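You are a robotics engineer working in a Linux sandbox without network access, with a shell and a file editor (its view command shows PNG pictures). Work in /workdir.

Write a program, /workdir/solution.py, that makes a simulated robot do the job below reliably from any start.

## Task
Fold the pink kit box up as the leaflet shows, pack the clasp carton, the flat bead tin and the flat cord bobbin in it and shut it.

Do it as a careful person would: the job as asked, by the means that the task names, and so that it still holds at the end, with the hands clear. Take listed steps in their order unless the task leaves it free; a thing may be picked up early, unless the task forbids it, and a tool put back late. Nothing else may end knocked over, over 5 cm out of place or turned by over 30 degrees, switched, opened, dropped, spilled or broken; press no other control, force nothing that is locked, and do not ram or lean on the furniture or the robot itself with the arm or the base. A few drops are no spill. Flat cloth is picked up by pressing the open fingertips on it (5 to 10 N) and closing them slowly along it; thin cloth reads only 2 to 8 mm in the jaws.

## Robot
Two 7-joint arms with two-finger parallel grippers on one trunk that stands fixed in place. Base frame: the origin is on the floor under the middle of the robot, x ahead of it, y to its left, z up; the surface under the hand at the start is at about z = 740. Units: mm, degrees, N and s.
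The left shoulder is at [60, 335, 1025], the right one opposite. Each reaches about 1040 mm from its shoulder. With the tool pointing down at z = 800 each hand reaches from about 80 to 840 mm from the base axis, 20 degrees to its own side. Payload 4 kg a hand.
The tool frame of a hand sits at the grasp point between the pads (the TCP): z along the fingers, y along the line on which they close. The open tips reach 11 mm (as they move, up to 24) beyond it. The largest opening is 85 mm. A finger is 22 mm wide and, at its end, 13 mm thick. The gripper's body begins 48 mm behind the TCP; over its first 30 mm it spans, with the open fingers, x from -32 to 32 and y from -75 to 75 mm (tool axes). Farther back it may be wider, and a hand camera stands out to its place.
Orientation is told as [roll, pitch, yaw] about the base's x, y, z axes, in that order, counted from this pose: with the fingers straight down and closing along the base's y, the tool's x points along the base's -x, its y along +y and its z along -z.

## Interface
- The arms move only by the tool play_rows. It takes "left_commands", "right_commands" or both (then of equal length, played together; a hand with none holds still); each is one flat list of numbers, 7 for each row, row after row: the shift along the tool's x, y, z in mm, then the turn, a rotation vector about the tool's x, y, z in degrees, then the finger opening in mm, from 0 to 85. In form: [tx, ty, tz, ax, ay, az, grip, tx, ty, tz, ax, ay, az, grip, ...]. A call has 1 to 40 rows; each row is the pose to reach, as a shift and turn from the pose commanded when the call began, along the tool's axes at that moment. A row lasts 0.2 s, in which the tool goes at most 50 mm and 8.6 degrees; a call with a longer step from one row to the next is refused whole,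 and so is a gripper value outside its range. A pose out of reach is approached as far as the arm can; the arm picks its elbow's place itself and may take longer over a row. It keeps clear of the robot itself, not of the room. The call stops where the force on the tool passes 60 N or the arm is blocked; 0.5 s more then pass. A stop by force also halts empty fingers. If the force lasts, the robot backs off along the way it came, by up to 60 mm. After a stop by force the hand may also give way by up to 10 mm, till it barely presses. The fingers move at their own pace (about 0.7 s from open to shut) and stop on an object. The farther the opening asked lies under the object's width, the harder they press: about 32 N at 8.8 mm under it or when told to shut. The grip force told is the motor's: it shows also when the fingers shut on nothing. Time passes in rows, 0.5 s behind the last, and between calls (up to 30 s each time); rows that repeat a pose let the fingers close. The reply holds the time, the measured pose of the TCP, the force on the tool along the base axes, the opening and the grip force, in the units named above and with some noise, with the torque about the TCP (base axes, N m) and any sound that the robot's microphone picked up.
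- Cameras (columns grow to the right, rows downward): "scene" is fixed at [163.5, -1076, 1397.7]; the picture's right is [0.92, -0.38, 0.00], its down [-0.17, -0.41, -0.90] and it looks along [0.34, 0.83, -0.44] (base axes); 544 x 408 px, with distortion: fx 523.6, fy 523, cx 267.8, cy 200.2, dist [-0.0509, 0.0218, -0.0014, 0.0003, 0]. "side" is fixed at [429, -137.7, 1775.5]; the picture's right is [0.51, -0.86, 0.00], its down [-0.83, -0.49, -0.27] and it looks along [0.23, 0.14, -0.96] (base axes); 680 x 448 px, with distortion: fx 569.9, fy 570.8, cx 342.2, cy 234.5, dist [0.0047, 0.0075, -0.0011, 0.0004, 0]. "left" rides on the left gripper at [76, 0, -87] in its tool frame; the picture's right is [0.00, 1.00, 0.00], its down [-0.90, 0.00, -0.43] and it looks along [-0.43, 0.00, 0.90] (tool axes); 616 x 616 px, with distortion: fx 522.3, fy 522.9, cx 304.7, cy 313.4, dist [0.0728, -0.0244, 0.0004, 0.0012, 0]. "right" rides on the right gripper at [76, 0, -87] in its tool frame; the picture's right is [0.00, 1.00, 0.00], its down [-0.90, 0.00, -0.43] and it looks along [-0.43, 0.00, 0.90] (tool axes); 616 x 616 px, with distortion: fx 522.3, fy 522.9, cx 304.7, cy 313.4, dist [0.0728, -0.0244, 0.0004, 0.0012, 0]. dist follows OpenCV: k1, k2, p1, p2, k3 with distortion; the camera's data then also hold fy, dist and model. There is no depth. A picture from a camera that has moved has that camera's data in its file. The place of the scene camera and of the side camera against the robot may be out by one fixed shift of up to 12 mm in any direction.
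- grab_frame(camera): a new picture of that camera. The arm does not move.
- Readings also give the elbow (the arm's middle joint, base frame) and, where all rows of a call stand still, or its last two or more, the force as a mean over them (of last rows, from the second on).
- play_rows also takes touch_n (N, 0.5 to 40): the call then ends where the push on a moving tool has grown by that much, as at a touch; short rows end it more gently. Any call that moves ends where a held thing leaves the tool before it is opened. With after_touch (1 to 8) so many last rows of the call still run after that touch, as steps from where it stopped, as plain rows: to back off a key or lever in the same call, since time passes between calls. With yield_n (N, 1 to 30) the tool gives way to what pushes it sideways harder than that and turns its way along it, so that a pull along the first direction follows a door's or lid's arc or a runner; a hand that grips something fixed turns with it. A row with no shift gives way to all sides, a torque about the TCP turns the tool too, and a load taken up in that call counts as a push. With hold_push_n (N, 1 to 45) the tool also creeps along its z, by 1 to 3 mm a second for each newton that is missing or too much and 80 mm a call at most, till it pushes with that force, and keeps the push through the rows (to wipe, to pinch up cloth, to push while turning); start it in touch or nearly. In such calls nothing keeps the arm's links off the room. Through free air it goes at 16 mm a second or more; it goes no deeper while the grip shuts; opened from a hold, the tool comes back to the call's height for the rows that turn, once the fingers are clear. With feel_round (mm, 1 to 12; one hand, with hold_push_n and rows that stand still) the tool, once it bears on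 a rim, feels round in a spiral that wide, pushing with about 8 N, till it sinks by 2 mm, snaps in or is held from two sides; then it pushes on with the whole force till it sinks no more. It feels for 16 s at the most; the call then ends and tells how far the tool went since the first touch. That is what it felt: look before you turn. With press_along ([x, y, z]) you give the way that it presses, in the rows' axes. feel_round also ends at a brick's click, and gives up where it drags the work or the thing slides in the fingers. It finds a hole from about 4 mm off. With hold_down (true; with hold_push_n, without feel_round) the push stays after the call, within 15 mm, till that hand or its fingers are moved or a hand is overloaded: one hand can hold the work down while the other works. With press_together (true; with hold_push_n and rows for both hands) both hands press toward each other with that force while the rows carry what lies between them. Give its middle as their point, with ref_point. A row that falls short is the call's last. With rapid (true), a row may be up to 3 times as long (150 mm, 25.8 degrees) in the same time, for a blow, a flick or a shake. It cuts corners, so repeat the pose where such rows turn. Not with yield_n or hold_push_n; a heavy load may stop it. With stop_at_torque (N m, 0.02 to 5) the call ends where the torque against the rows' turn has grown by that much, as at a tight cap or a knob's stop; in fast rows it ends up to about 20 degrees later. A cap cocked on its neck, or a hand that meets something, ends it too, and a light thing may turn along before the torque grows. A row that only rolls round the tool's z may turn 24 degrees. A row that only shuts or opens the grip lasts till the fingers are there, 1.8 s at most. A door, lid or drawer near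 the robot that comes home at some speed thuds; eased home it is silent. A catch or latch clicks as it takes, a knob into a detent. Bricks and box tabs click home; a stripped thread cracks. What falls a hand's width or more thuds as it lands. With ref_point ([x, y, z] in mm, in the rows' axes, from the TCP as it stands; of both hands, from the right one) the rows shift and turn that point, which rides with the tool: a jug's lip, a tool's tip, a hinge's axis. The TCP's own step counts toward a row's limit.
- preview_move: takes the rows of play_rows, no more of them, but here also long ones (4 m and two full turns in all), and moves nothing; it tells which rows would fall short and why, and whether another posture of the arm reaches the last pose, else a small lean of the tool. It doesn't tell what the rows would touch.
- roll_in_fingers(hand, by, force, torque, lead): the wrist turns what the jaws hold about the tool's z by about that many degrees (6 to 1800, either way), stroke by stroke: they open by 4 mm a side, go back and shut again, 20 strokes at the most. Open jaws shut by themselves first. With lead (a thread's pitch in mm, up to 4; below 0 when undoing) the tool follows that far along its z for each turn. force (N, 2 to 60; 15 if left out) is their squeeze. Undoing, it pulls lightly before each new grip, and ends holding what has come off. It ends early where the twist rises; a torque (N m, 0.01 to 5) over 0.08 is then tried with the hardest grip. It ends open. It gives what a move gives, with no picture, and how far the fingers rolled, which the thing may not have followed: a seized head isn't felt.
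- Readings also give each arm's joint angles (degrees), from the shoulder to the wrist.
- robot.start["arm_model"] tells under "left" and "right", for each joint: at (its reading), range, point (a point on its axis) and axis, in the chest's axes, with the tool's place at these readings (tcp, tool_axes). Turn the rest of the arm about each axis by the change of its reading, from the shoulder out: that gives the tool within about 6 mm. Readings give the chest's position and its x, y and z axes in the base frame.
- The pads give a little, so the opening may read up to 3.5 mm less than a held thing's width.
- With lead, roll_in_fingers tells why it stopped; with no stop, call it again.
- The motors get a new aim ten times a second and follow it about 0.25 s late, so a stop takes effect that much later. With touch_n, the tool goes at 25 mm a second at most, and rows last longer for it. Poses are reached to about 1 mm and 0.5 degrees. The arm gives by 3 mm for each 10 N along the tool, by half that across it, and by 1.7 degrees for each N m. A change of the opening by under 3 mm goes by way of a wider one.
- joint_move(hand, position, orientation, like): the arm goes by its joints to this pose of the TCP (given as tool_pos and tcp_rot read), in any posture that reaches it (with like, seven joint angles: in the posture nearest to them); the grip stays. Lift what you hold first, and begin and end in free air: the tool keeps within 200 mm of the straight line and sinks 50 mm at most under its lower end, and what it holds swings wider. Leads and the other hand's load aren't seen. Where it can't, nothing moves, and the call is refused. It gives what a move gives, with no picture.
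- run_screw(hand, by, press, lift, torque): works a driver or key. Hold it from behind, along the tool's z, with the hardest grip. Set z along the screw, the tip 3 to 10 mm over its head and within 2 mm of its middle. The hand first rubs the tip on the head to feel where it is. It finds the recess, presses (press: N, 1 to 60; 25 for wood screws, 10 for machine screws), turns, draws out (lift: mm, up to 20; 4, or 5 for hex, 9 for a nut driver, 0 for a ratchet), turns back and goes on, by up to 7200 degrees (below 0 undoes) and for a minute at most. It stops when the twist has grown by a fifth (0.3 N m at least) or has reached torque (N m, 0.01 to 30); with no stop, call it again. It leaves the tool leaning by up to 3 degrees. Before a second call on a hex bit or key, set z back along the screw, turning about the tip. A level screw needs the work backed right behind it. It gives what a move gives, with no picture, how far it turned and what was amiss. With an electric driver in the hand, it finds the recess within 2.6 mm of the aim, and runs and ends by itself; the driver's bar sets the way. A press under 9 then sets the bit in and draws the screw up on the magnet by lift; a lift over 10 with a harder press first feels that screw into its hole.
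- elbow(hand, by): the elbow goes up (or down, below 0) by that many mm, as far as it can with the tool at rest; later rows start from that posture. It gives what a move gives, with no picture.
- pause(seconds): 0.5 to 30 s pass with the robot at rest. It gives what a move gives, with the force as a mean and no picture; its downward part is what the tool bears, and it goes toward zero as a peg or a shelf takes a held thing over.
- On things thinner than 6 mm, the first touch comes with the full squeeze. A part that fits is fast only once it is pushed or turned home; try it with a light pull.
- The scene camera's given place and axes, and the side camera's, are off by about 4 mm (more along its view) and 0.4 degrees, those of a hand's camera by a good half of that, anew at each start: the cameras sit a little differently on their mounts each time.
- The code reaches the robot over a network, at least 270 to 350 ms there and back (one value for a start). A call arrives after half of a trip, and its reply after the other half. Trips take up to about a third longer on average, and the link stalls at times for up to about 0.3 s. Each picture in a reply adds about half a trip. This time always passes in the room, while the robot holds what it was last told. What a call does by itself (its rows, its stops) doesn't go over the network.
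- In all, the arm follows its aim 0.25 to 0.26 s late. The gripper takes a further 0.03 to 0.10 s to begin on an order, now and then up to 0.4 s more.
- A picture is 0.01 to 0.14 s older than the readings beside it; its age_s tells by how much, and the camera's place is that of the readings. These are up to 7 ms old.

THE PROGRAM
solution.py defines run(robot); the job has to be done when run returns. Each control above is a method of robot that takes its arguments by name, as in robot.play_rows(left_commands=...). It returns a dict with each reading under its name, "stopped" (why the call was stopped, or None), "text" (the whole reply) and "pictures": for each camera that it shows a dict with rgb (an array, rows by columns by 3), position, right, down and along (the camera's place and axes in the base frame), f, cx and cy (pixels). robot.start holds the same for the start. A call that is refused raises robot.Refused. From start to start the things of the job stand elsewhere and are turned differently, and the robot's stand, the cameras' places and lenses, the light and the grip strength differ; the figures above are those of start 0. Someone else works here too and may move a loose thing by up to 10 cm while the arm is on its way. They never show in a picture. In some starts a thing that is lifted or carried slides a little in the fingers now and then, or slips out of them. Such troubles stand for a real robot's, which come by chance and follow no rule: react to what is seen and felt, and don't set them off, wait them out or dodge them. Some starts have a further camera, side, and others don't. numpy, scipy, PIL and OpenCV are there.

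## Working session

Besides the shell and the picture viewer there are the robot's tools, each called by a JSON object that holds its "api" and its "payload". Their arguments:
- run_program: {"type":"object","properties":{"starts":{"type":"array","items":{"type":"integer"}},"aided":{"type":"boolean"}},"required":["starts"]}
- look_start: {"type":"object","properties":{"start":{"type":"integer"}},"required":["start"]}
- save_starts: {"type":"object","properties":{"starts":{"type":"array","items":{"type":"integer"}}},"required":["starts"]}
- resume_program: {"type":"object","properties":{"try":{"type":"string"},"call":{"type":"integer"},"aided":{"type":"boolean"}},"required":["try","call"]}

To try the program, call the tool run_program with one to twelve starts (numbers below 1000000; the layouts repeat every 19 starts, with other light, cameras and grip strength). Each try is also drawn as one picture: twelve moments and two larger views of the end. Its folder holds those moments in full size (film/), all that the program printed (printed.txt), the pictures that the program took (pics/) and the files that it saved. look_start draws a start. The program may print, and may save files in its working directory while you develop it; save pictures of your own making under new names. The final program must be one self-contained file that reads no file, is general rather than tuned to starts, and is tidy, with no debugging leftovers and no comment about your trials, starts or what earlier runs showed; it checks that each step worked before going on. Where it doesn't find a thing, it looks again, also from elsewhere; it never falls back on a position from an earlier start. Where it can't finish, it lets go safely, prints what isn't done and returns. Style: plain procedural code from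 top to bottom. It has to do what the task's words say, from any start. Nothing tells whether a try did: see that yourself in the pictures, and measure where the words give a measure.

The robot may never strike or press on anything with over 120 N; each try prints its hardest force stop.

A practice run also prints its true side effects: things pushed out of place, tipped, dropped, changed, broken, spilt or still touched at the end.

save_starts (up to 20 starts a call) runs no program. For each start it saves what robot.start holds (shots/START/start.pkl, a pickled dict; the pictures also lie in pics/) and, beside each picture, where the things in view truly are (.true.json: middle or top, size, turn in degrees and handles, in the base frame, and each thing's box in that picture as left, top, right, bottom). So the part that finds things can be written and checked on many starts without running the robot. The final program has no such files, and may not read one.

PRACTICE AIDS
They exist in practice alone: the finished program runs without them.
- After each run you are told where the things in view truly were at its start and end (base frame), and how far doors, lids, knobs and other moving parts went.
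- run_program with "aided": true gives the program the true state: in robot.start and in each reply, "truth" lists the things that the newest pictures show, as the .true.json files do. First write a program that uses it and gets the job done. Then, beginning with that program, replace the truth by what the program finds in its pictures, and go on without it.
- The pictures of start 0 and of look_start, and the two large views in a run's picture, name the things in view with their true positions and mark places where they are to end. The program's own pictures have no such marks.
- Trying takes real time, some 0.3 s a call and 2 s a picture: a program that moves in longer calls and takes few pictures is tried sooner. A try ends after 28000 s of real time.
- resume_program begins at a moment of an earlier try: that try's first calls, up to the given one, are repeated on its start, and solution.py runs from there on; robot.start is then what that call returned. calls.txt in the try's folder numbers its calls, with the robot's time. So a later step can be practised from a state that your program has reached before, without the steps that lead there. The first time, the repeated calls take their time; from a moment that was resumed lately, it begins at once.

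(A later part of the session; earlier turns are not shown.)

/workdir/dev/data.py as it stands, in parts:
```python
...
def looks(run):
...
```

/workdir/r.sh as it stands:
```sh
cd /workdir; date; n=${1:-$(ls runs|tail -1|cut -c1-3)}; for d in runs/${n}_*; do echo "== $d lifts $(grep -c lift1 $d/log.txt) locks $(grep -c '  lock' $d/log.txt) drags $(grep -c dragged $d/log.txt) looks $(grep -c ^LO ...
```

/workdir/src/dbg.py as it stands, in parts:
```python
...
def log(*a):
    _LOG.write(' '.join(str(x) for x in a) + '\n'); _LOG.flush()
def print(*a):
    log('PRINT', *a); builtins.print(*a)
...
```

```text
truly, at the end (base frame, mm): pink kit box middle [462.0, 31.0, 741.0], turned -93.0 degrees; clasp carton middle [433.0, 31.0, 751.0], turned 88.0 degrees; pink kit box inside top [466.0, 30.0, 743.0], turned -93.0 degrees; flat bead tin middle [486.0, -25.0, 751.0], turned -175.0 degrees; flat cord bobbin middle [487.0, 47.0, 751.0], turned -63.0 degrees; pink kit box right wall top middle [458.0, -59.0, 811.0], turned to 88.2 degrees (shut 90.0, open 0.0); pink kit box left wall top middle [466.0, 121.0, 811.0], turned to 82.8 degrees (shut 90.0, open 0.0); pink kit box right outer wall middle [458.0, -63.0, 776.0], turned to 89.6 degrees (shut 90.0, open 0.0); pink kit box left outer wall middle [466.0, 124.0, 776.0], turned to 89.6 degrees (shut 90.0, open 0.0); pink kit box right lid wing middle [460.0, -51.0, 783.0], turned to 90.9 degrees (shut 90.0, open 0.0); pink kit box right front ear middle [427.0, -58.0, 775.0], turned to 89.5 degrees (shut 90.0, open 0.0); pink kit box left lid wing middle [468.0, 111.0, 783.0], turned to 92.6 degrees (shut 90.0, open 0.0); pink kit box right inner wall middle [458.0, -56.0, 777.0], turned to 91.2 degrees (shut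 90.0, open 0.0); pink kit box left front ear middle [436.0, 122.0, 775.0], turned to 89.5 degrees (shut 90.0, open 0.0); pink kit box left inner wall middle [466.0, 117.0, 777.0], turned to 96.5 degrees (shut 90.0, open 0.0); pink kit box right back ear middle [487.0, -61.0, 774.0], turned to 89.5 degrees (shut 90.0, open 0.0)
truly, parts that move: pink kit box left wall top turns from 90 (shut) to 0 (open) degrees: 0 at the start, -1 to 91.6 on the way, 82.8 at the end; pink kit box left inner wall turns from 90 (shut) to 0 (open) degrees: 0 at the start, 0 to 109.4 on the way, 96.5 at the end; pink kit box left back ear turns from 90 (shut) to 0 (open) degrees: 0 at the start, -26.4 to 161.8 on the way, 89.5 at the end; pink kit box left outer wall turns from 90 (shut) to 0 (open) degrees: -0 at the start, -1 to 90.9 on the way, 89.6 at the end; pink kit box left lid wing turns from 90 (shut) to 0 (open) degrees: 0 at the start, 0 to 166.4 on the way, 92.6 at the end; pink kit box left front ear turns from 90 (shut) to 0 (open) degrees: -0 at the start, -27.9 to 163.2 on the way, 89.5 at the end; pink kit box back wall turns from 90 (shut) to 0 (open) degrees: -0 at the start, -0 to 147.6 on the way, 90.9 at the end; pink kit box right inner wall turns from 90 (shut) to 0 (open) degrees: 0 at the start, 0 to 109 on the way, 91.2 at the end
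Done: the box is folded, packed and shut.

start 72: the program ran to its end; ended at 1311 s after 473 calls; force stops 0; side effects: none; picture: runs/049_start72/film.png
truly, at the start (base frame, mm): pink kit box middle [546.0, -5.0, 741.0], turned 55.0 degrees; clasp carton middle [707.0, -230.0, 748.0], turned 85.0 degrees; pink kit box inside top [543.0, -3.0, 743.0], turned 55.0 degrees; flat bead tin middle [702.0, -77.0, 748.0], turned -75.0 degrees; flat cord bobbin middle [671.0, 327.0, 748.0], turned 160.0 degrees; pink kit box left front ear middle [551.0, -149.0, 741.0], turned to -0.0 degrees (shut 90.0, open 0.0); pink kit box right back ear middle [541.0, 138.0, 741.0], turned to 0.0 degrees (shut 90.0, open 0.0); pink kit box right lid wing middle [465.0, 184.0, 741.0], turned to 0.0 degrees (shut 90.0, open 0.0); pink kit box left inner wall middle [428.0, -171.0, 741.0], turned to 0.0 degrees (shut 90.0, open 0.0); pink kit box left wall top middle [450.0, -140.0, 741.0], turned to 0.0 degrees (shut 90.0, open 0.0); pink kit box left outer wall middle [472.0, -110.0, 741.0], turned to -0.0 degrees (shut 90.0, open 0.0); pink kit box right outer wall middle [620.0, 99.0, 741.0], turned to -0.0 degrees (shut 90.0, open 0.0); pink kit box right wall top middle [642.0, 130.0, 741.0], turned to 0.0 degrees (shut 90.0, open 0.0); pink kit box back wall middle [473.0, 46.0, 741.0], turned to -0.0 degrees (shut 90.0, open 0.0); pink kit box lid middle [403.0, 96.0, 741.0], turned to -0.0 degrees (shut 90.0, open 0.0); pink kit box right inner wall middle [663.0, 160.0, 741.0], turned to 0.0 degrees (shut 90.0, open 0.0)
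truly, at the end (base frame, mm): pink kit box middle [456.0, 25.0, 741.0], turned -91.0 degrees; clasp carton middle [429.0, 24.0, 751.0], turned 89.0 degrees; pink kit box inside top [460.0, 25.0, 743.0], turned -91.0 degrees; flat bead tin middle [481.0, -32.0, 751.0], turned -69.0 degrees; flat cord bobbin middle [480.0, 42.0, 751.0], turned 160.0 degrees; pink kit box left wall top middle [458.0, 115.0, 811.0], turned to 90.0 degrees (shut 90.0, open 0.0); pink kit box right wall top middle [455.0, -65.0, 811.0], turned to 88.0 degrees (shut 90.0, open 0.0); pink kit box left outer wall middle [458.0, 119.0, 776.0], turned to 89.6 degrees (shut 90.0, open 0.0); pink kit box left lid wing middle [459.0, 107.0, 783.0], turned to 91.0 degrees (shut 90.0, open 0.0); pink kit box left front ear middle [427.0, 116.0, 775.0], turned to 89.5 degrees (shut 90.0, open 0.0); pink kit box right outer wall middle [455.0, -68.0, 776.0], turned to 89.6 degrees (shut 90.0, open 0.0); pink kit box left inner wall middle [458.0, 111.0, 777.0], turned to 89.4 degrees (shut 90.0, open 0.0); pink kit box right lid wing middle [457.0, -57.0, 783.0], turned to 89.7 degrees (shut 90.0, open 0.0); pink kit box right front ear middle [425.0, -64.0, 775.0], turned to 89.6 degrees (shut 90.0, open 0.0); pink kit box right inner wall middle [455.0, -61.0, 777.0], turned to 91.4 degrees (shut 90.0, open 0.0); pink kit box left back ear middle [487.0, 115.0, 774.0], turned to 89.5 degrees (shut 90.0, open 0.0)
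truly, parts that move: pink kit box left front ear turns from 90 (shut) to 0 (open) degrees: -0 at the start, -27.9 to 160.7 on the way, 89.5 at the end; pink kit box right back ear turns from 90 (shut) to 0 (open) degrees: 0 at the start, -25.5 to 161.4 on the way, 89.5 at the end; pink kit box right lid wing turns from 90 (shut) to 0 (open) degrees: 0 at the start, -0.8 to 164.6 on the way, 89.7 at the end; pink kit box left inner wall turns from 90 (shut) to 0 (open) degrees: 0 at the start, -0.1 to 110.5 on the way, 89.4 at the end; pink kit box left wall top turns from 90 (shut) to 0 (open) degrees: 0 at the start, -1.1 to 92.1 on the way, 90 at the end; pink kit box left outer wall turns from 90 (shut) to 0 (open) degrees: -0 at the start, -1.1 to 90.7 on the way, 89.6 at the end; pink kit box right outer wall turns from 90 (shut) to 0 (open) degrees: -0 at the start, -1 to 90.6 on the way, 89.6 at the end; pink kit box right wall top turns from 90 (shut) to 0 (open) degrees: 0 at the start, -1.1 to 92.6 on the way, 88 at the end
Done: the box is folded, packed and shut.

start 74: the program ran to its end; ended at 695 s after 258 calls; force stops 0; side effects: none; picture: runs/049_start74/film.png
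truly, at the start (base frame, mm): pink kit box middle [427.0, 38.0, 741.0], turned -53.0 degrees; clasp carton middle [690.0, -198.0, 748.0], turned -89.0 degrees; pink kit box inside top [431.0, 41.0, 743.0], turned -53.0 degrees; flat bead tin middle [506.0, -265.0, 748.0], turned -148.0 degrees; flat cord bobbin middle [565.0, 328.0, 748.0], turned -174.0 degrees; pink kit box left lid wing middle [504.0, 229.0, 741.0], turned to 0.0 degrees (shut 90.0, open 0.0); pink kit box left back ear middle [429.0, 182.0, 741.0], turned to 0.0 degrees (shut 90.0, open 0.0); pink kit box lid middle [568.0, 143.0, 741.0], turned to -0.0 degrees (shut 90.0, open 0.0); pink kit box back wall middle [499.0, 91.0, 741.0], turned to -0.0 degrees (shut 90.0, open 0.0); pink kit box tuck flap middle [635.0, 193.0, 741.0], turned to -0.0 degrees (shut 90.0, open 0.0); pink kit box left outer wall middle [351.0, 141.0, 741.0], turned to -0.0 degrees (shut 90.0, open 0.0); pink kit box left wall top middle [328.0, 172.0, 741.0], turned to 0.0 degrees (shut 90.0, open 0.0); pink kit box left inner wall middle [306.0, 201.0, 741.0], turned to 0.0 degrees (shut 90.0, open 0.0); pink kit box right lid wing middle [632.0, 57.0, 741.0], turned to 0.0 degrees (shut 90.0, open 0.0); pink kit box right inner wall middle [549.0, -124.0, 741.0], turned to 0.0 degrees (shut 90.0, open 0.0); pink kit box right back ear middle [565.0, -1.0, 741.0], turned to 0.0 degrees (shut 90.0, open 0.0)
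truly, at the end (base frame, mm): pink kit box middle [460.0, 22.0, 741.0], turned -91.0 degrees; clasp carton middle [592.0, -319.0, 748.0], turned -90.0 degrees; pink kit box inside top [464.0, 22.0, 743.0], turned -91.0 degrees; flat bead tin middle [503.0, -361.0, 748.0], turned -148.0 degrees; flat cord bobbin middle [582.0, 349.0, 748.0], turned -174.0 degrees; pink kit box tuck flap middle [563.0, 20.0, 902.0], turned to 54.2 degrees (shut 90.0, open 0.0); pink kit box right inner wall middle [457.0, -142.0, 824.0], turned to 16.3 degrees (shut 90.0, open 0.0); pink kit box left inner wall middle [462.0, 185.0, 825.0], turned to 15.9 degrees (shut 90.0, open 0.0); pink kit box right lid wing middle [581.0, -87.0, 829.0], turned to -6.2 degrees (shut 90.0, open 0.0); pink kit box left lid wing middle [582.0, 127.0, 829.0], turned to -1.4 degrees (shut 90.0, open 0.0); pink kit box right wall top middle [458.0, -124.0, 792.0], turned to 1.3 degrees (shut 90.0, open 0.0); pink kit box left wall top middle [462.0, 167.0, 793.0], turned to 1.4 degrees (shut 90.0, open 0.0); pink kit box lid middle [579.0, 20.0, 829.0], turned to 51.4 degrees (shut 90.0, open 0.0); pink kit box right front ear middle [424.0, -67.0, 778.0], turned to 90.9 degrees (shut 90.0, open 0.0); pink kit box left front ear middle [426.0, 112.0, 778.0], turned to 90.2 degrees (shut 90.0, open 0.0); pink kit box right back ear middle [528.0, -68.0, 779.0], turned to 92.6 degrees (shut 90.0, open 0.0)
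truly, parts that move: pink kit box left lid wing turns from 90 (shut) to 0 (open) degrees: 0 at the start, -1.4 to 10.9 on the way, -1.4 at the end; pink kit box left back ear turns from 90 (shut) to 0 (open) degrees: 0 at the start, -23.5 to 161 on the way, 90.3 at the end; pink kit box lid turns from 90 (shut) to 0 (open) degrees: -0 at the start, -0.8 to 95.1 on the way, 51.4 at the end; pink kit box back wall turns from 90 (shut) to 0 (open) degrees: -0 at the start, -0 to 146.5 on the way, 31.3 at the end; pink kit box tuck flap turns from 90 (shut) to 0 (open) degrees: -0 at the start, -4.7 to 92.4 on the way, 54.2 at the end; pink kit box left outer wall turns from 90 (shut) to 0 (open) degrees: -0 at the start, -1 to 87.7 on the way, 44.8 at the end; pink kit box left wall top turns from 90 (shut) to 0 (open) degrees: 0 at the start, -1 to 10 on the way, 1.4 at the end; pink kit box left inner wall turns from 90 (shut) to 0 (open) degrees: 0 at the start, -0.1 to 37.7 on the way, 15.9 at the end
Stopped, because the box could not be made out. Not done: folding the box up, packing the clasp carton, packing the flat bead tin, packing the flat cord bobbin, shutting the box.

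start 75: the program ran to its end; ended at 1202 s after 448 calls; force stops 0; side effects: none; picture: runs/049_start75/film.png
truly, at the start (base frame, mm): pink kit box middle [464.0, -50.0, 741.0], turned -88.0 degrees; clasp carton middle [706.0, -337.0, 748.0], turned 125.0 degrees; pink kit box inside top [468.0, -49.0, 743.0], turned -88.0 degrees; flat bead tin middle [619.0, -238.0, 748.0], turned -6.0 degrees; flat cord bobbin middle [652.0, 243.0, 748.0], turned 74.0 degrees; pink kit box left back ear middle [546.0, 68.0, 741.0], turned to 0.0 degrees (shut 90.0, open 0.0); pink kit box left wall top middle [457.0, 116.0, 741.0], turned to 0.0 degrees (shut 90.0, open 0.0); pink kit box left inner wall middle [455.0, 153.0, 741.0], turned to 0.0 degrees (shut 90.0, open 0.0); pink kit box left outer wall middle [458.0, 78.0, 741.0], turned to -0.0 degrees (shut 90.0, open 0.0); pink kit box left lid wing middle [634.0, 65.0, 741.0], turned to 0.0 degrees (shut 90.0, open 0.0); pink kit box left front ear middle [372.0, 61.0, 741.0], turned to -0.0 degrees (shut 90.0, open 0.0); pink kit box back wall middle [552.0, -46.0, 741.0], turned to -0.0 degrees (shut 90.0, open 0.0); pink kit box lid middle [639.0, -42.0, 741.0], turned to -0.0 degrees (shut 90.0, open 0.0); pink kit box right inner wall middle [472.0, -252.0, 741.0], turned to 0.0 degrees (shut 90.0, open 0.0); pink kit box right wall top middle [471.0, -215.0, 741.0], turned to 0.0 degrees (shut 90.0, open 0.0); pink kit box front wall middle [376.0, -53.0, 741.0], turned to 0.0 degrees (shut 90.0, open 0.0)
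truly, at the end (base frame, mm): pink kit box middle [473.0, 19.0, 741.0], turned -92.0 degrees; clasp carton middle [443.0, 21.0, 751.0], turned -91.0 degrees; pink kit box inside top [477.0, 19.0, 743.0], turned -92.0 degrees; flat bead tin middle [496.0, -35.0, 751.0], turned 6.0 degrees; flat cord bobbin middle [497.0, 38.0, 751.0], turned 74.0 degrees; pink kit box left wall top middle [475.0, 109.0, 811.0], turned to 89.8 degrees (shut 90.0, open 0.0); pink kit box right wall top middle [470.0, -71.0, 811.0], turned to 85.7 degrees (shut 90.0, open 0.0); pink kit box left outer wall middle [475.0, 112.0, 776.0], turned to 89.6 degrees (shut 90.0, open 0.0); pink kit box left lid wing middle [477.0, 100.0, 783.0], turned to 90.6 degrees (shut 90.0, open 0.0); pink kit box right outer wall middle [470.0, -75.0, 776.0], turned to 89.6 degrees (shut 90.0, open 0.0); pink kit box left front ear middle [445.0, 110.0, 775.0], turned to 89.5 degrees (shut 90.0, open 0.0); pink kit box left inner wall middle [475.0, 105.0, 777.0], turned to 89.6 degrees (shut 90.0, open 0.0); pink kit box right lid wing middle [473.0, -62.0, 783.0], turned to 92.8 degrees (shut 90.0, open 0.0); pink kit box right front ear middle [440.0, -71.0, 775.0], turned to 89.6 degrees (shut 90.0, open 0.0); pink kit box right inner wall middle [470.0, -68.0, 777.0], turned to 93.6 degrees (shut 90.0, open 0.0); pink kit box left back ear middle [505.0, 108.0, 774.0], turned to 89.5 degrees (shut 90.0, open 0.0)
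truly, parts that move: pink kit box left back ear turns from 90 (shut) to 0 (open) degrees: 0 at the start, -25.3 to 160.8 on the way, 89.5 at the end; pink kit box left wall top turns from 90 (shut) to 0 (open) degrees: 0 at the start, -1 to 94.4 on the way, 89.8 at the end; pink kit box left inner wall turns from 90 (shut) to 0 (open) degrees: 0 at the start, -0.1 to 109.5 on the way, 89.6 at the end; pink kit box left outer wall turns from 90 (shut) to 0 (open) degrees: -0 at the start, -1.1 to 90.6 on the way, 89.6 at the end; pink kit box left lid wing turns from 90 (shut) to 0 (open) degrees: 0 at the start, 0 to 163.4 on the way, 90.6 at the end; pink kit box left front ear turns from 90 (shut) to 0 (open) degrees: -0 at the start, -33 to 164.8 on the way, 89.5 at the end; pink kit box back wall turns from 90 (shut) to 0 (open) degrees: -0 at the start, -0 to 147.2 on the way, 90.9 at the end; pink kit box lid turns from 90 (shut) to 0 (open) degrees: -0 at the start, -2.1 to 91.6 on the way, 91.6 at the end
Done: the box is folded, packed and shut.

start 65: the program ran to its end; ended at 1280 s after 471 calls; force stops 0; side effects: none; picture: runs/049_start65/film.png
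truly, at the start (base frame, mm): pink kit box middle [535.0, -21.0, 741.0], turned -72.0 degrees; clasp carton middle [824.0, -261.0, 748.0], turned -53.0 degrees; pink kit box inside top [539.0, -20.0, 743.0], turned -72.0 degrees; flat bead tin middle [572.0, -312.0, 748.0], turned 43.0 degrees; flat cord bobbin middle [659.0, 308.0, 748.0], turned -132.0 degrees; pink kit box left outer wall middle [496.0, 101.0, 741.0], turned to -0.0 degrees (shut 90.0, open 0.0); pink kit box left wall top middle [484.0, 137.0, 741.0], turned to 0.0 degrees (shut 90.0, open 0.0); pink kit box left back ear middle [583.0, 114.0, 741.0], turned to 0.0 degrees (shut 90.0, open 0.0); pink kit box left inner wall middle [473.0, 172.0, 741.0], turned to 0.0 degrees (shut 90.0, open 0.0); pink kit box left front ear middle [417.0, 61.0, 741.0], turned to -0.0 degrees (shut 90.0, open 0.0); pink kit box left lid wing middle [669.0, 135.0, 741.0], turned to 0.0 degrees (shut 90.0, open 0.0); pink kit box back wall middle [620.0, 6.0, 741.0], turned to -0.0 degrees (shut 90.0, open 0.0); pink kit box front wall middle [451.0, -48.0, 741.0], turned to 0.0 degrees (shut 90.0, open 0.0); pink kit box lid middle [702.0, 33.0, 741.0], turned to -0.0 degrees (shut 90.0, open 0.0); pink kit box right front ear middle [487.0, -156.0, 741.0], turned to -0.0 degrees (shut 90.0, open 0.0); pink kit box right inner wall middle [598.0, -214.0, 741.0], turned to 0.0 degrees (shut 90.0, open 0.0)
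truly, at the end (base frame, mm): pink kit box middle [461.0, 24.0, 741.0], turned -91.0 degrees; clasp carton middle [434.0, 25.0, 751.0], turned 90.0 degrees; pink kit box inside top [465.0, 24.0, 743.0], turned -91.0 degrees; flat bead tin middle [485.0, -31.0, 751.0], turned 37.0 degrees; pink kit box right wall top middle [461.0, -66.0, 811.0], turned to 87.9 degrees (shut 90.0, open 0.0); pink kit box left wall top middle [462.0, 114.0, 811.0], turned to 88.2 degrees (shut 90.0, open 0.0); pink kit box right outer wall middle [460.0, -69.0, 776.0], turned to 89.6 degrees (shut 90.0, open 0.0); pink kit box left outer wall middle [462.0, 118.0, 776.0], turned to 89.6 degrees (shut 90.0, open 0.0); pink kit box right lid wing middle [465.0, -58.0, 783.0], turned to 90.3 degrees (shut 90.0, open 0.0); pink kit box left lid wing middle [466.0, 105.0, 783.0], turned to 91.7 degrees (shut 90.0, open 0.0); pink kit box right front ear middle [431.0, -65.0, 774.0], turned to 89.9 degrees (shut 90.0, open 0.0); pink kit box right inner wall middle [461.0, -62.0, 777.0], turned to 91.5 degrees (shut 90.0, open 0.0); pink kit box left front ear middle [433.0, 115.0, 774.0], turned to 89.5 degrees (shut 90.0, open 0.0); pink kit box left inner wall middle [462.0, 111.0, 777.0], turned to 91.2 degrees (shut 90.0, open 0.0); pink kit box right back ear middle [491.0, -66.0, 775.0], turned to 89.7 degrees (shut 90.0, open 0.0); pink kit box left back ear middle [493.0, 114.0, 775.0], turned to 89.5 degrees (shut 90.0, open 0.0)
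truly, parts that move: pink kit box left outer wall turns from 90 (shut) to 0 (open) degrees: -0 at the start, -1.1 to 90.5 on the way, 89.6 at the end; pink kit box left wall top turns from 90 (shut) to 0 (open) degrees: 0 at the start, -1 to 94 on the way, 88.2 at the end; pink kit box left back ear turns from 90 (shut) to 0 (open) degrees: 0 at the start, -23.6 to 160.1 on the way, 89.5 at the end; pink kit box left inner wall turns from 90 (shut) to 0 (open) degrees: 0 at the start, -0.1 to 110.2 on the way, 91.2 at the end; pink kit box left front ear turns from 90 (shut) to 0 (open) degrees: -0 at the start, -29.7 to 159.5 on the way, 89.5 at the end; pink kit box left lid wing turns from 90 (shut) to 0 (open) degrees: 0 at the start, 0 to 165.5 on the way, 91.7 at the end; pink kit box back wall turns from 90 (shut) to 0 (open) degrees: -0 at the start, -0 to 146.5 on the way, 89 at the end; pink kit box front wall turns from 90 (shut) to 0 (open) degrees: 0 at the start, -0.1 to 147.7 on the way, 91.1 at the end
Done: the box is folded, packed and shut.

start 68: the program ran to its end; ended at 1217 s after 453 calls; force stops 0; side effects: none; picture: runs/049_start68/film.png
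truly, at the start (base frame, mm): pink kit box middle [526.0, -34.0, 741.0], turned -85.0 degrees; clasp carton middle [756.0, -361.0, 748.0], turned -117.0 degrees; pink kit box inside top [530.0, -34.0, 743.0], turned -85.0 degrees; flat bead tin middle [673.0, -277.0, 748.0], turned -118.0 degrees; flat cord bobbin middle [698.0, 255.0, 748.0], turned -175.0 degrees; pink kit box left inner wall middle [508.0, 168.0, 741.0], turned to 0.0 degrees (shut 90.0, open 0.0); pink kit box left wall top middle [512.0, 131.0, 741.0], turned to -0.0 degrees (shut 90.0, open 0.0); pink kit box left outer wall middle [515.0, 93.0, 741.0], turned to -0.0 degrees (shut 90.0, open 0.0); pink kit box left back ear middle [603.0, 87.0, 741.0], turned to 0.0 degrees (shut 90.0, open 0.0); pink kit box left front ear middle [429.0, 71.0, 741.0], turned to -0.0 degrees (shut 90.0, open 0.0); pink kit box left lid wing middle [691.0, 89.0, 741.0], turned to 0.0 degrees (shut 90.0, open 0.0); pink kit box back wall middle [615.0, -26.0, 741.0], turned to -0.0 degrees (shut 90.0, open 0.0); pink kit box front wall middle [439.0, -42.0, 741.0], turned to 0.0 degrees (shut 90.0, open 0.0); pink kit box lid middle [701.0, -19.0, 741.0], turned to 0.0 degrees (shut 90.0, open 0.0); pink kit box tuck flap middle [784.0, -11.0, 741.0], turned to -0.0 degrees (shut 90.0, open 0.0)
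truly, at the end (base frame, mm): pink kit box middle [458.0, 23.0, 741.0], turned -91.0 degrees; clasp carton middle [432.0, 23.0, 751.0], turned -91.0 degrees; pink kit box inside top [462.0, 23.0, 743.0], turned -91.0 degrees; flat bead tin middle [484.0, -33.0, 751.0], turned -113.0 degrees; flat cord bobbin middle [482.0, 39.0, 751.0], turned -175.0 degrees; pink kit box right wall top middle [456.0, -67.0, 811.0], turned to 85.0 degrees (shut 90.0, open 0.0); pink kit box left wall top middle [460.0, 113.0, 811.0], turned to 89.0 degrees (shut 90.0, open 0.0); pink kit box right outer wall middle [456.0, -71.0, 776.0], turned to 89.6 degrees (shut 90.0, open 0.0); pink kit box left outer wall middle [460.0, 116.0, 776.0], turned to 89.6 degrees (shut 90.0, open 0.0); pink kit box right lid wing middle [458.0, -59.0, 783.0], turned to 91.2 degrees (shut 90.0, open 0.0); pink kit box right front ear middle [426.0, -67.0, 775.0], turned to 89.5 degrees (shut 90.0, open 0.0); pink kit box right inner wall middle [456.0, -64.0, 777.0], turned to 94.3 degrees (shut 90.0, open 0.0); pink kit box left lid wing middle [462.0, 103.0, 783.0], turned to 92.9 degrees (shut 90.0, open 0.0); pink kit box left front ear middle [430.0, 113.0, 775.0], turned to 89.5 degrees (shut 90.0, open 0.0); pink kit box left inner wall middle [460.0, 109.0, 777.0], turned to 90.4 degrees (shut 90.0, open 0.0); pink kit box right back ear middle [486.0, -68.0, 774.0], turned to 89.5 degrees (shut 90.0, open 0.0)
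truly, parts that move: pink kit box left inner wall turns from 90 (shut) to 0 (open) degrees: 0 at the start, -0.1 to 109.5 on the way, 90.4 at the end; pink kit box left wall top turns from 90 (shut) to 0 (open) degrees: -0 at the start, -1 to 94.7 on the way, 89 at the end; pink kit box left outer wall turns from 90 (shut) to 0 (open) degrees: -0 at the start, -1 to 90.5 on the way, 89.6 at the end; pink kit box left back ear turns from 90 (shut) to 0 (open) degrees: 0 at the start, -25.5 to 158.9 on the way, 89.5 at the end; pink kit box left front ear turns from 90 (shut) to 0 (open) degrees: -0 at the start, -33.9 to 163.3 on the way, 89.5 at the end; pink kit box left lid wing turns from 90 (shut) to 0 (open) degrees: 0 at the start, 0 to 168.9 on the way, 92.9 at the end; pink kit box back wall turns from 90 (shut) to 0 (open) degrees: -0 at the start, -0 to 147.2 on the way, 91 at the end; pink kit box front wall turns from 90 (shut) to 0 (open) degrees: 0 at the start, -0.1 to 148.7 on the way, 89.3 at the end
Done: the box is folded, packed and shut.
```

```bash
cd /workdir && sh r.sh 049 8; grep -h ^END runs/049*/log.txt; grep -v "^   J" runs/049_start74/log.txt | grep -v "    hold" | tail -75 | cut -c1-200
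```

```text
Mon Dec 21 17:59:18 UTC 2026
== runs/049_start57 lifts 4 locks 9 drags 3 looks 22 unw 0
END #462 t1274 x=461 y=20 y=-90 f=90 b=90 lid=92 t=87 lfe=90 lbe=90 low=90 lwt=88 liw=91 lw=92 rfe=90 rbe=90 row=90 rwt=90 riw=90 rw=90
== runs/049_start59 lifts 4 locks 8 drags 2 looks 21 unw 1
END #461 t1225 x=427 y=24 y=-94 f=89 b=91 lid=92 t=88 lfe=90 lbe=90 low=90 lwt=86 liw=93 lw=91 rfe=90 rbe=90 row=90 rwt=89 riw=91 rw=90
== runs/049_start60 lifts 4 locks 2 drags 1 looks 21 unw 1
    !! right hand out of reach: row 2 (row 2: joint 1 at its end ; short by 21.0 mm and 1.0 degrees)
PRINT Backing out: a pose was out of reach
    !! right hand out of reach: row 7 (row 7: joint 1 at its end ; short by 20.0 mm and 1.0 degrees)
PRINT While backing out: a pose was out of reach
END #439 t1214 x=476 y=23 y=-92 f=89 b=91 lid=92 t=88 lfe=90 lbe=90 low=90 lwt=89 liw=91 lw=92 rfe=90 rbe=90 row=90 rwt=86 riw=94 rw=92
== runs/049_start64 lifts 4 locks 2 drags 3 looks 22 unw 0
END #477 t1241 x=516 y=19 y=-90 f=89 b=91 lid=92 t=88 lfe=90 lbe=90 low=90 lwt=88 liw=92 lw=91 rfe=90 rbe=90 row=90 rwt=88 riw=91 rw=91
== runs/049_start65 lifts 5 locks 4 drags 3 looks 22 unw 0
END #471 t1280 x=461 y=24 y=-91 f=91 b=89 lid=94 t=86 lfe=90 lbe=90 low=90 lwt=88 liw=91 lw=92 rfe=90 rbe=90 row=90 rwt=88 riw=92 rw=90
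== runs/049_start66 lifts 4 locks 4 drags 2 looks 21 unw 0
LOOK lwt/rwt #262 t721 n345 s0.81 [516.  21. -91.] err [ 0.5  1.3 -0.1] lwt=60/86 rfe=96/89 rwt=58/86 MISMATCH
END #458 t1251 x=515 y=25 y=-91 f=90 b=91 lid=92 t=88 lfe=90 lbe=90 low=90 lwt=85 liw=94 lw=90 rfe=90 rbe=90 row=90 rwt=86 riw=94 rw=90
== runs/049_start68 lifts 4 locks 5 drags 3 looks 22 unw 0
END #453 t1217 x=458 y=23 y=-91 f=89 b=91 lid=92 t=88 lfe=90 lbe=90 low=90 lwt=89 liw=90 lw=93 rfe=90 rbe=90 row=90 rwt=85 riw=94 rw=91
== runs/049_start71 lifts 4 locks 2 drags 1 looks 20 unw 0
END #436 t1182 x=462 y=31 y=-93 f=89 b=91 lid=92 t=88 lfe=90 lbe=90 low=90 lwt=83 liw=96 lw=93 rfe=90 rbe=90 row=90 rwt=88 riw=91 rw=91
== runs/049_start72 lifts 4 locks 5 drags 4 looks 23 unw 0
END #473 t1311 x=456 y=25 y=-91 f=89 b=91 lid=92 t=88 lfe=90 lbe=90 low=90 lwt=90 liw=89 lw=91 rfe=90 rbe=90 row=90 rwt=88 riw=91 rw=90
== runs/049_start74 lifts 5 locks 0 drags 2 looks 14 unw 0
LOOK row #227 t593 n566 s0.52 [460.  22. -91.] err [0.4 0.8 0.1] b=88/31 lid=10/52 t=0/54 row=44/44 MISMATCH
LOOK low #252 t665 n570 s0.45 NONE
LOOK low #255 t679 n949 s0.33 NONE
LOOK low #258 t694 n1034 s0.42 NONE
PRINT Stopped, because the box could not be made out. Not done: folding the box up, packing the clasp carton, packing the flat bead tin, packing the flat cord bobbin, shu
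END #258 t694 x=460 y=22 y=-91 f=82 b=31 lid=51 t=54 lfe=90 lbe=90 low=45 lwt=1 liw=16 lw=-1 rfe=91 rbe=93 row=44 rwt=1 riw=16 rw=-6
== runs/049_start75 lifts 4 locks 3 drags 1 looks 20 unw 0
END #448 t1202 x=473 y=19 y=-92 f=90 b=91 lid=92 t=88 lfe=90 lbe=90 low=90 lwt=90 liw=90 lw=91 rfe=90 rbe=90 row=90 rwt=86 riw=94 rw=93
END #462 t1274 x=461 y=20 y=-90 f=90 b=90 lid=92 t=87 lfe=90 lbe=90 low=90 lwt=88 liw=91 lw=92 rfe=90 rbe=90 row=90 rwt=90 riw=90 rw=90
END #461 t1225 x=427 y=24 y=-94 f=89 b=91 lid=92 t=88 lfe=90 lbe=90 low=90 lwt=86 liw=93 lw=91 rfe=90 rbe=90 row=90 rwt=89 riw=91 rw=90
END #439 t1214 x=476 y=23 y=-92 f=89 b=91 lid=92 t=88 lfe=90 lbe=90 low=90 lwt=89 liw=91 lw=92 rfe=90 rbe=90 row=90 rwt=86 riw=94 rw=92
END #477 t1241 x=516 y=19 y=-90 f=89 b=91 lid=92 t=88 lfe=90 lbe=90 low=90 lwt=88 liw=92 lw=91 rfe=90 rbe=90 row=90 rwt=88 riw=91 rw=91
END #471 t1280 x=461 y=24 y=-91 f=91 b=89 lid=94 t=86 lfe=90 lbe=90 low=90 lwt=88 liw=91 lw=92 rfe=90 rbe=90 row=90 rwt=88 riw=92 rw=90
END #458 t1251 x=515 y=25 y=-91 f=90 b=91 lid=92 t=88 lfe=90 lbe=90 low=90 lwt=85 liw=94 lw=90 rfe=90 rbe=90 row=90 rwt=86 riw=94 rw=90
END #453 t1217 x=458 y=23 y=-91 f=89 b=91 lid=92 t=88 lfe=90 lbe=90 low=90 lwt=89 liw=90 lw=93 rfe=90 rbe=90 row=90 rwt=85 riw=94 rw=91
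END #436 t1182 x=462 y=31 y=-93 f=89 b=91 lid=92 t=88 lfe=90 lbe=90 low=90 lwt=83 liw=96 lw=93 rfe=90 rbe=90 row=90 rwt=88 riw=91 rw=91
END #473 t1311 x=456 y=25 y=-91 f=89 b=91 lid=92 t=88 lfe=90 lbe=90 low=90 lwt=90 liw=89 lw=91 rfe=90 rbe=90 row=90 rwt=88 riw=91 rw=90
END #258 t694 x=460 y=22 y=-91 f=82 b=31 lid=51 t=54 lfe=90 lbe=90 low=45 lwt=1 liw=16 lw=-1 rfe=91 rbe=93 row=44 rwt=1 riw=16 rw=-6
END #448 t1202 x=473 y=19 y=-92 f=90 b=91 lid=92 t=88 lfe=90 lbe=90 low=90 lwt=90 liw=90 lw=91 rfe=90 rbe=90 row=90 rwt=86 riw=94 rw=93
LOOK blank #61 t126 n288 s0.83 [465.  11. -86.] err [-1.   0.5  0.1] 
blank [ 8.5 12.   4.1]
  dragged #67 t140 | r [125.6  -1.6   2.2] F[-2  4 12] g79.1 |  box [-2  8  1] -1 t0
    !! left tool
LOOK blank #73 t148 n288 s0.83 [459.  21. -91.] err [-1.6 -0.  -0.4] 
blank [-1.   5.4 -1.4]
LOOK calib #79 t162 n1063 s0.92 [459.  21. -91.] err [ 0.3  0.7 -0.4] 
  F held #86 t184 | l [  41.9 -141.1    3. ] F[ 1  0 -1] | r [11.1 39.6  2.2] F[ 3  2 29] g85.7 |  box [1 0 2] 0 t0
    tip #87 t186 | l [  42.2 -139.5   -0.3] F[ 1 -3  6] |  box [1 0 2] 0 t0
    feel 2.0 #88 t187 | l [  43.7 -134.5   -0.1] F[ 1 -8  3] |  box [1 0 2] 0 t0
    push 5.3 #89 t189 | l [  44.2 -134.1   -0. ] F[  1 -11   3] |  box [1 0 2] 0 t0
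  lift1 #90 t192 | l [  46.1 -120.4   39.4] F[  3 -12   4] | fw=35 box [0 1 1] -1 t0
  F 45 #92 t198 | l [  44.7 -115.6   32.5] F[  2 -10   4] | r [11.2 39.6  2. ] F[ 1  6 28] g85.9 | fw=43 box [-1 -1  1] -1 t0
  F pressed #93 t206 | l [ 49.9 -17.4  34.1] F[-2 -7  8] | r [11.4 39.6  2. ] F[ 0  5 29] g85.9 | fw=149 lfe=-35 rfe=-35 box [-1 -1  1] -1 t0
LOOK front #103 t234 n652 s0.89 [460.  21. -92.] err [ 0.6  1.3 -0.1] f=85/85 
  held #109 t247 | l [229.  200.8 150.7] F[1 0 0] | r [ -0.8 -11.7   4.3] F[ 2 -3 26] g85.7 | fw=85 lfe=-15 rfe=-15 box [ 1 -1  1] 0 t0
    tip #111 t251 | l [104.9 229.    0.1] F[1 1 1] |  box [ 1 -1  1] 0 t0
    feel 2.0 #112 t253 | l [105.7 223.4   0. ] F[0 6 0] |  box [ 0 -1  1] 0 t0
    push 4.5 #113 t254 | l [107.5 222.3   0.4] F[ 0  7 -1] |  box [ 0 -2  1] 0 t0
  lift1 #114 t260 | l [105.9 171.4 111.6] F[-1  0 -1] |  box [ 0 -2  1] 0 t0
    tip #116 t263 | l [105.5 229.3   0. ] F[0 1 0] |  box [ 0 -2  1] 0 t0
    feel 2.0 #117 t265 | l [105.2 223.4   0. ] F[0 3 1] |  box [ 0 -2  1] 0 t0
    feel 5.0 #118 t266 | l [106.3 222.7   1. ] F[-1  7 -1] |  box [ 0 -2  1] 1 t0
    push 8.1 #119 t268 | l [107.2 222.    0.9] F[0 9 1] |  box [ 0 -2  1] 1 t0
  lift1 #120 t273 | l [106.5 171.2 109.2] F[1 5 1] | bw=26 lid=30 llw=11 tf=-5 box [ 0 -2  1] 1 t0
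  under #122 t280 | l [ 70.7 247.5  12.1] F[0 1 0] | bw=7 lid=11 llw=1 tf=-2 box [ 0 -2  1] 1 t0
  100 #123 t285 | l [ 64.9  28.8 197. ] F[0 0 0] | bw=84 lid=25 tf=2 box [ 0 -2  1] 1 t0
LOOK back #133 t312 n619 s0.87 [459.  22. -91.] err [ 0.6  1.2 -0.3] b=35/35 
  flap #138 t330 | l [183.4 236.2  46.5] F[0 0 0] | r [170.8  -2.2   4.3] F[-2 -2 29] g83.0 | bw=35 box [ 1 -1  2] 0 t0
  pressed #140 t342 | l [ 1.6 13.8 32.7] F[ 2  4 10] | r [171.   -2.2   4.3] F[-1 -2 28] g83.0 | bw=146 fw=78 lbe=-23 lid=7 rbe=-23 rlw=-4 box [ 1 -2  1] 0 t0
    !! left tool
LOOK back #150 t368 n594 s0.87 [458.  22. -91.] err [0.5 0.6 0. ] b=86/86 
  ear 1 #159 t395 | l [111.7 -52.5  17.2] F[ 0 -1  0] g45.2 | fw=91 lbe=-8 lfe=65 rbe=-8 box [1 0 2] -0 t0
  ear 3 #160 t400 | l [ 66.6 -47.5  38.9] F[2 0 0] g25.4 | fw=85 lfe=138 box [1 0 2] -0 t0
  ear 4 #161 t404 | l [ 61.2 -54.9  38.4] F[1 1 1] g13.2 | lfe=161 box [1 0 2] -0 t0
  ear done #162 t406 | l [188.9 -61.5  63.2] F[0 0 0] g45.3 | lfe=90 box [1 0 2] -0 t0
  ear 1 #164 t412 | l [111.6  49.9  14.9] F[ 1  0 -1] g45.3 | lbe=64 box [ 1 -1  2] -0 t0
  ear 3 #165 t417 | l [65.6 44.2 39.3] F[ 0  1 -1] g26.8 | bw=85 lbe=137 box [ 2 -1  2] -0 t0
  ear 4 #166 t421 | l [62.1 51.9 39.1] F[-1 -1  0] g12.6 | lbe=161 box [ 2 -1  2] -0 t0
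  ear done #167 t424 | l [188.8  57.2  60.4] F[0 0 2] g45.3 | lbe=91 box [ 1 -1  2] -0 t0
    !! left tool
LOOK lfe/lbe #177 t446 n572 s0.87 [457.  22. -91.] err [0.7 0.3 0.3] lfe=92/90 lbe=91/91 
  ear 1 #185 t474 | r [110.4 -52.6  16.6] F[1 0 0] g45.5 | fw=90 rfe=68 box [ 0 -1  2] -0 t0
  ear 3 #186 t478 | r [ 66.3 -46.5  38.2] F[ 0 -1 -1] g26.0 | fw=86 rfe=139 box [ 0 -1  2] -0 t0
  ear 4 #187 t482 | r [ 62.1 -52.1  37.6] F[ 0  0 -1] g13.2 | rfe=162 box [ 0 -1  2] -0 t0
  ear done #188 t485 | r [189.9 -59.4  59.9] F[0 0 0] g45.4 | rfe=91 box [ 1 -1  2] -0 t0
  ear 1 #190 t491 | r [110.   51.6  15.2] F[1 1 0] g45.4 | rbe=69 box [ 1 -1  2] -0 t0
  ear 3 #191 t495 | r [64.6 45.1 39.5] F[0 0 0] g27.0 | rbe=140 box [ 1 -1  2] -0 t0
  ear 4 #192 t499 | r [61.6 52.5 38.4] F[-1 -1  2] g11.2 | rbe=166 box [ 1 -1  2] -0 t0
  ear done #193 t502 | r [187.5  59.9  58.9] F[0 0 0] g45.3 | rbe=93 box [ 1 -1  2] -0 t0
    !! left tool
LOOK rfe/rbe #203 t524 n598 s0.86 [457.  21. -91.] err [0.6 1.4 0.3] rfe=92/91 rbe=93/93 
  S held #209 t544 | l [-2.2 -5.   1.9] F[ 3 -2 25] g61.2 | r [251.7  -1.3   5.6] F[0 0 0] | bw=8 fw=82 lid=91 tf=91 box [1 1 1] -0 t0
    tip #210 t546 | r [250.1  -1.3   0.1] F[0 0 2] |  box [1 1 1] -0 t0
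    feel 2.0 #211 t547 | r [248.5  -1.8  -0.1] F[ 7 -2  4] |  box [1 1 1] -0 t0
    push 2.6 #212 t549 | r [248.5  -1.8  -0.1] F[10 -2  5] |  box [1 1 1] -0 t0
  lift1 #213 t553 | r [225.9  -1.2  50.3] F[ 9 -1  7] | riw=38 rwt=11 box [1 1 1] -0 t0
  S 30 #215 t559 | r [210.6  -5.6  52.9] F[1 1 0] | riw=31 row=13 box [1 1 1] -0 t0
  S 94 #216 t566 | r [ 90.9  -7.  105.2] F[0 1 1] | riw=24 row=88 rwt=6 box [1 1 1] -0 t0
    !! left tool
LOOK row #227 t593 n566 s0.52 [460.  22. -91.] err [0.4 0.8 0.1] b=88/31 lid=10/52 t=0/54 row=44/44 MISMATCH
  S held #233 t614 | l [253.1   0.8   6.9] F[1 0 0] | r [-0.1 -5.2  1.9] F[ 4 -1 24] g61.6 | bw=31 lid=51 row=44 box [1 0 1] -0 t0
    tip #234 t615 | l [252.2   1.2  -0.2] F[2 0 1] |  box [1 0 1] -0 t0
    feel 2.0 #235 t617 | l [245.9  -0.5  -0.2] F[3 0 3] |  box [1 0 1] -0 t0
    feel 5.0 #236 t619 | l [245.9  -0.6  -0.2] F[ 7 -1  2] |  box [1 0 1] -0 t0
    push 5.8 #237 t620 | l [245.9  -0.5  -0.2] F[8 0 5] |  box [1 0 1] -0 t0
  lift1 #238 t624 | l [224.8  -0.8  49.2] F[10  0  9] | liw=38 lwt=10 box [1 0 1] -0 t0
  S 30 #240 t630 | l [210.8  -5.7  51.7] F[0 0 0] | liw=30 low=13 box [1 0 1] -0 t0
  S 94 #241 t637 | l [ 89.9  -5.7 103.6] F[2 0 0] | liw=24 llw=-1 low=88 lwt=6 box [1 0 1] -0 t0
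    !! left tool
LOOK low #252 t665 n570 s0.45 NONE
LOOK low #255 t679 n949 s0.33 NONE
LOOK low #258 t694 n1034 s0.42 NONE
PRINT Stopped, because the box could not be made out. Not done: folding the box up, packing the clasp carton, packing the flat bead tin, packing the flat cord bobbin, shutting the box.
END #258 t694 x=460 y=22 y=-91 f=82 b=31 lid=51 t=54 lfe=90 lbe=90 low=45 lwt=1 liw=16 lw=-1 rfe=91 rbe=93 row=44 rwt=1 riw=16 rw=-6
```

View /workdir/runs/049_start74/film.png

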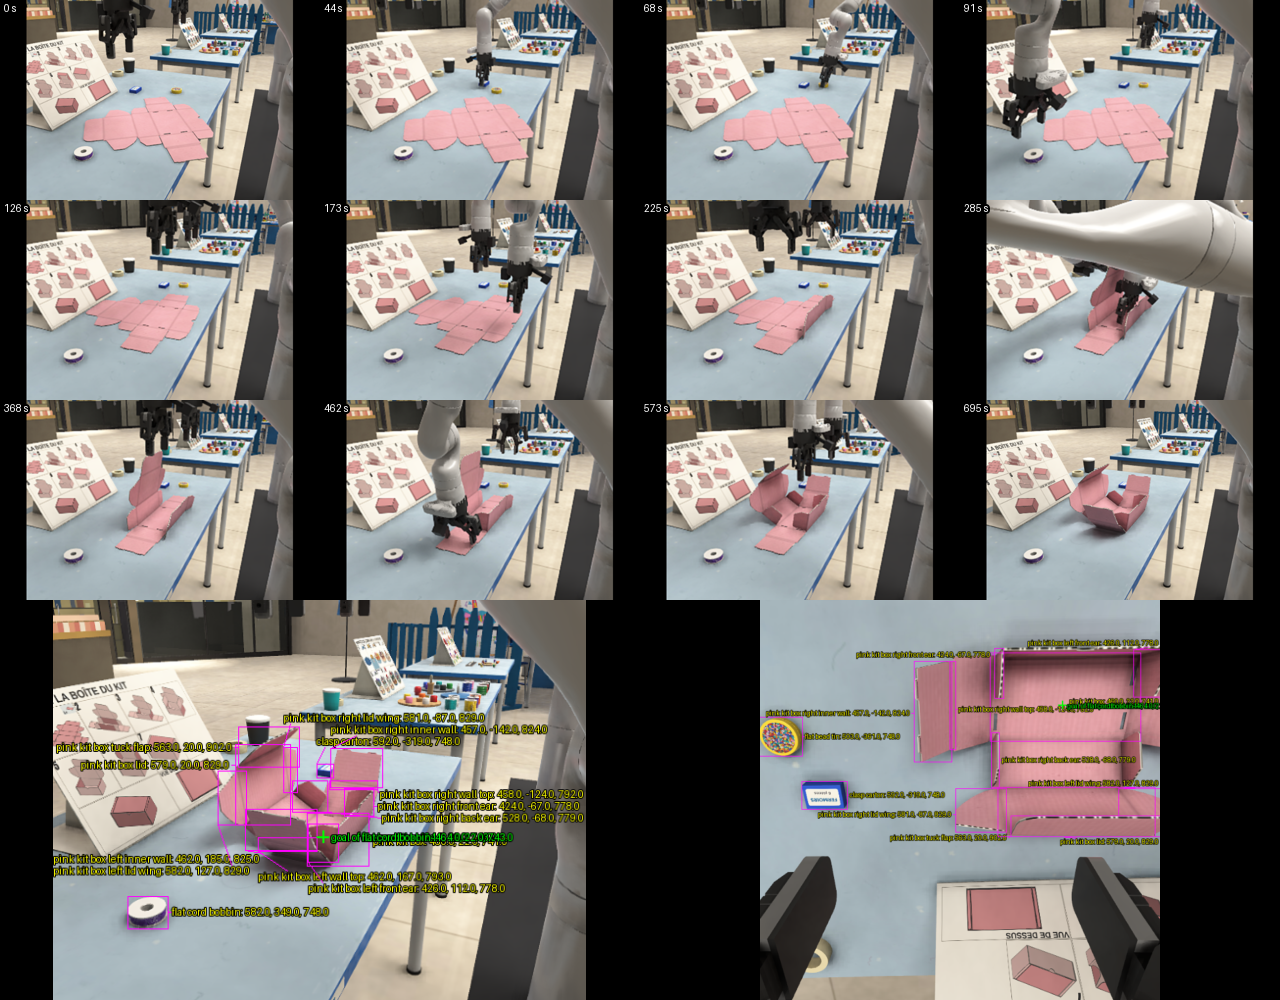

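```bash
cd /workdir && python3 - <<'E'
import glob,json,re
for d in sorted(glob.glob('runs/04[89]_*')):
    out=[]
    for l in open(d+'/looks.jsonl'):
        j=json.loads(l)
        if j['tag']=='look' and j['touched']==['right front ear','right back ear']:
            t=j['truth']; out=[round(t.get('pink kit box '+n,{'now':-99})['now'],1) for n in ('back wall','lid','tuck flap')]
    s=''
    on=False
    for l in open(d+'/log.txt'):
        if 'S held' in l: on=True
        if l.startswith('ITEM') and on: break
        if on and not l.startswith('LOOK'):
            m=re.findall(r'\b(bw|lid|tf)=(-?\d+)',l)
            if m: s+=' ['+l.split('#')[0].strip()+':'+','.join(a+b for a,b in m)+']'
    print(d[5:],out,s[:230])
E
ls dev
```

```text
048_start39 [85.6, 5.0, 1.0] 
048_start42 [86.0, -0.9, 1.0]  [S held:lid-1]
048_start43 [85.8, 5.2, 1.0]  [S held:bw86]
048_start44 [84.5, -0.9, 1.0]  [S held:bw84,lid-1]
048_start46 [84.9, -0.7, 1.0]  [S held:lid-1]
048_start48 [84.8, -0.9, 1.0]  [S held:lid-1]
048_start49 [84.9, -0.8, 1.0]  [S held:lid-1]
048_start50 [85.7, 4.7, 1.0] 
048_start51 [84.8, -0.9, 1.0]  [S held:lid-1]
048_start54 [85.8, 6.3, 1.0]  [S held:bw86]
049_start57 [85.6, -0.8, 1.0] 
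049_start59 [85.9, 4.0, 1.0]  [S held:bw86]
049_start60 [84.7, -0.9, 1.0]  [S held:bw84,lid-1]
049_start64 [84.6, 1.1, 1.0]  [S held:lid1] [S 94:bw84]
049_start65 [85.6, 6.0, 1.0] 
049_start66 [85.1, 1.0, 1.0]  [S held:lid1]
049_start68 [84.9, -0.9, 1.0]  [S held:lid-1]
049_start71 [85.1, -1.0, 1.0]  [S held:bw85,lid-1]
049_start72 [85.4, 0.9, 1.0]  [S held:lid1] [S 94:bw85]
049_start74 [84.5, 10.4, 1.0]  [S held:bw8,lid91,tf91] [S held:bw31,lid51] [END:lid51]
049_start75 [85.1, 0.5, 0.9]  [S held:lid0]
core.py
data.py
dbg.py
e1.py
e10.py
e11.py
e12.py
e2.py
e3.py
e4.py
e5.py
e6.py
e7.py
e8.py
e9.py
items.py
kin.py
lib.py
maps.py
mock.py
mock2.py
mont.py
rect.py
simarm.py
sol_048.py
steps.py
steps_041.py
sub.py
v2.py
vision.py
vt.py
x1.py
```

```bash
cd /workdir && grep -n -B14 -A12 "out of reach: row 2" runs/049_start60/log.txt | cut -c1-200; cat dev/simarm.py | head -80
```

```text
import sys,pickle,json,glob,numpy as np
sys.path.insert(0,'/workdir/dev')
import kin
np.set_printoptions(precision=0,suppress=True,linewidth=200)
g={}
import os; os.chdir('/tmp')
exec(compile(''.join(open(f).read() for f in sorted(glob.glob('/workdir/src/[0-9]_*.py'))).replace('note(robot.start)','pass'),'s','exec'),g)
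S=g['S'];P=g['P']
class R: pass
def start(k):
    r=R(); r.start=pickle.load(open(f'/workdir/shots/{k}/start.pkl','rb')); g['draw_blank']=lambda:None; g['begin'](r)
    kin.AM=r.start['arm_model']; kin.CH=np.array(r.start['chest position'])
    return {h:np.array(r.start[h+'_joint angles']) for h in g['HANDS']}
def go(q,path):
    out=[]
    for h in q:
        rows=g['expand'](h,path,15); m=99; bad=0
        for x in rows:
            q[h],e,_=kin.ik(h,*g['to_base'](h,x),q[h]); m=min(m,q[h][1]); bad=max(bad,e)
        S['pose',h]=rows[-1]; out.append(f"{q[h]} min2={m:.0f} {'BAD' if bad>2 else ''}")
    return ' | '.join(out)
if __name__=='__main__':
    for k in (8,18):
        q=start(k)
        for p in g['SURVEY']+[g['FROM_FRONT'],g['FROM_ASIDE'],g['FROM_ABOVE']]: print(k,go(q,[p]))
```

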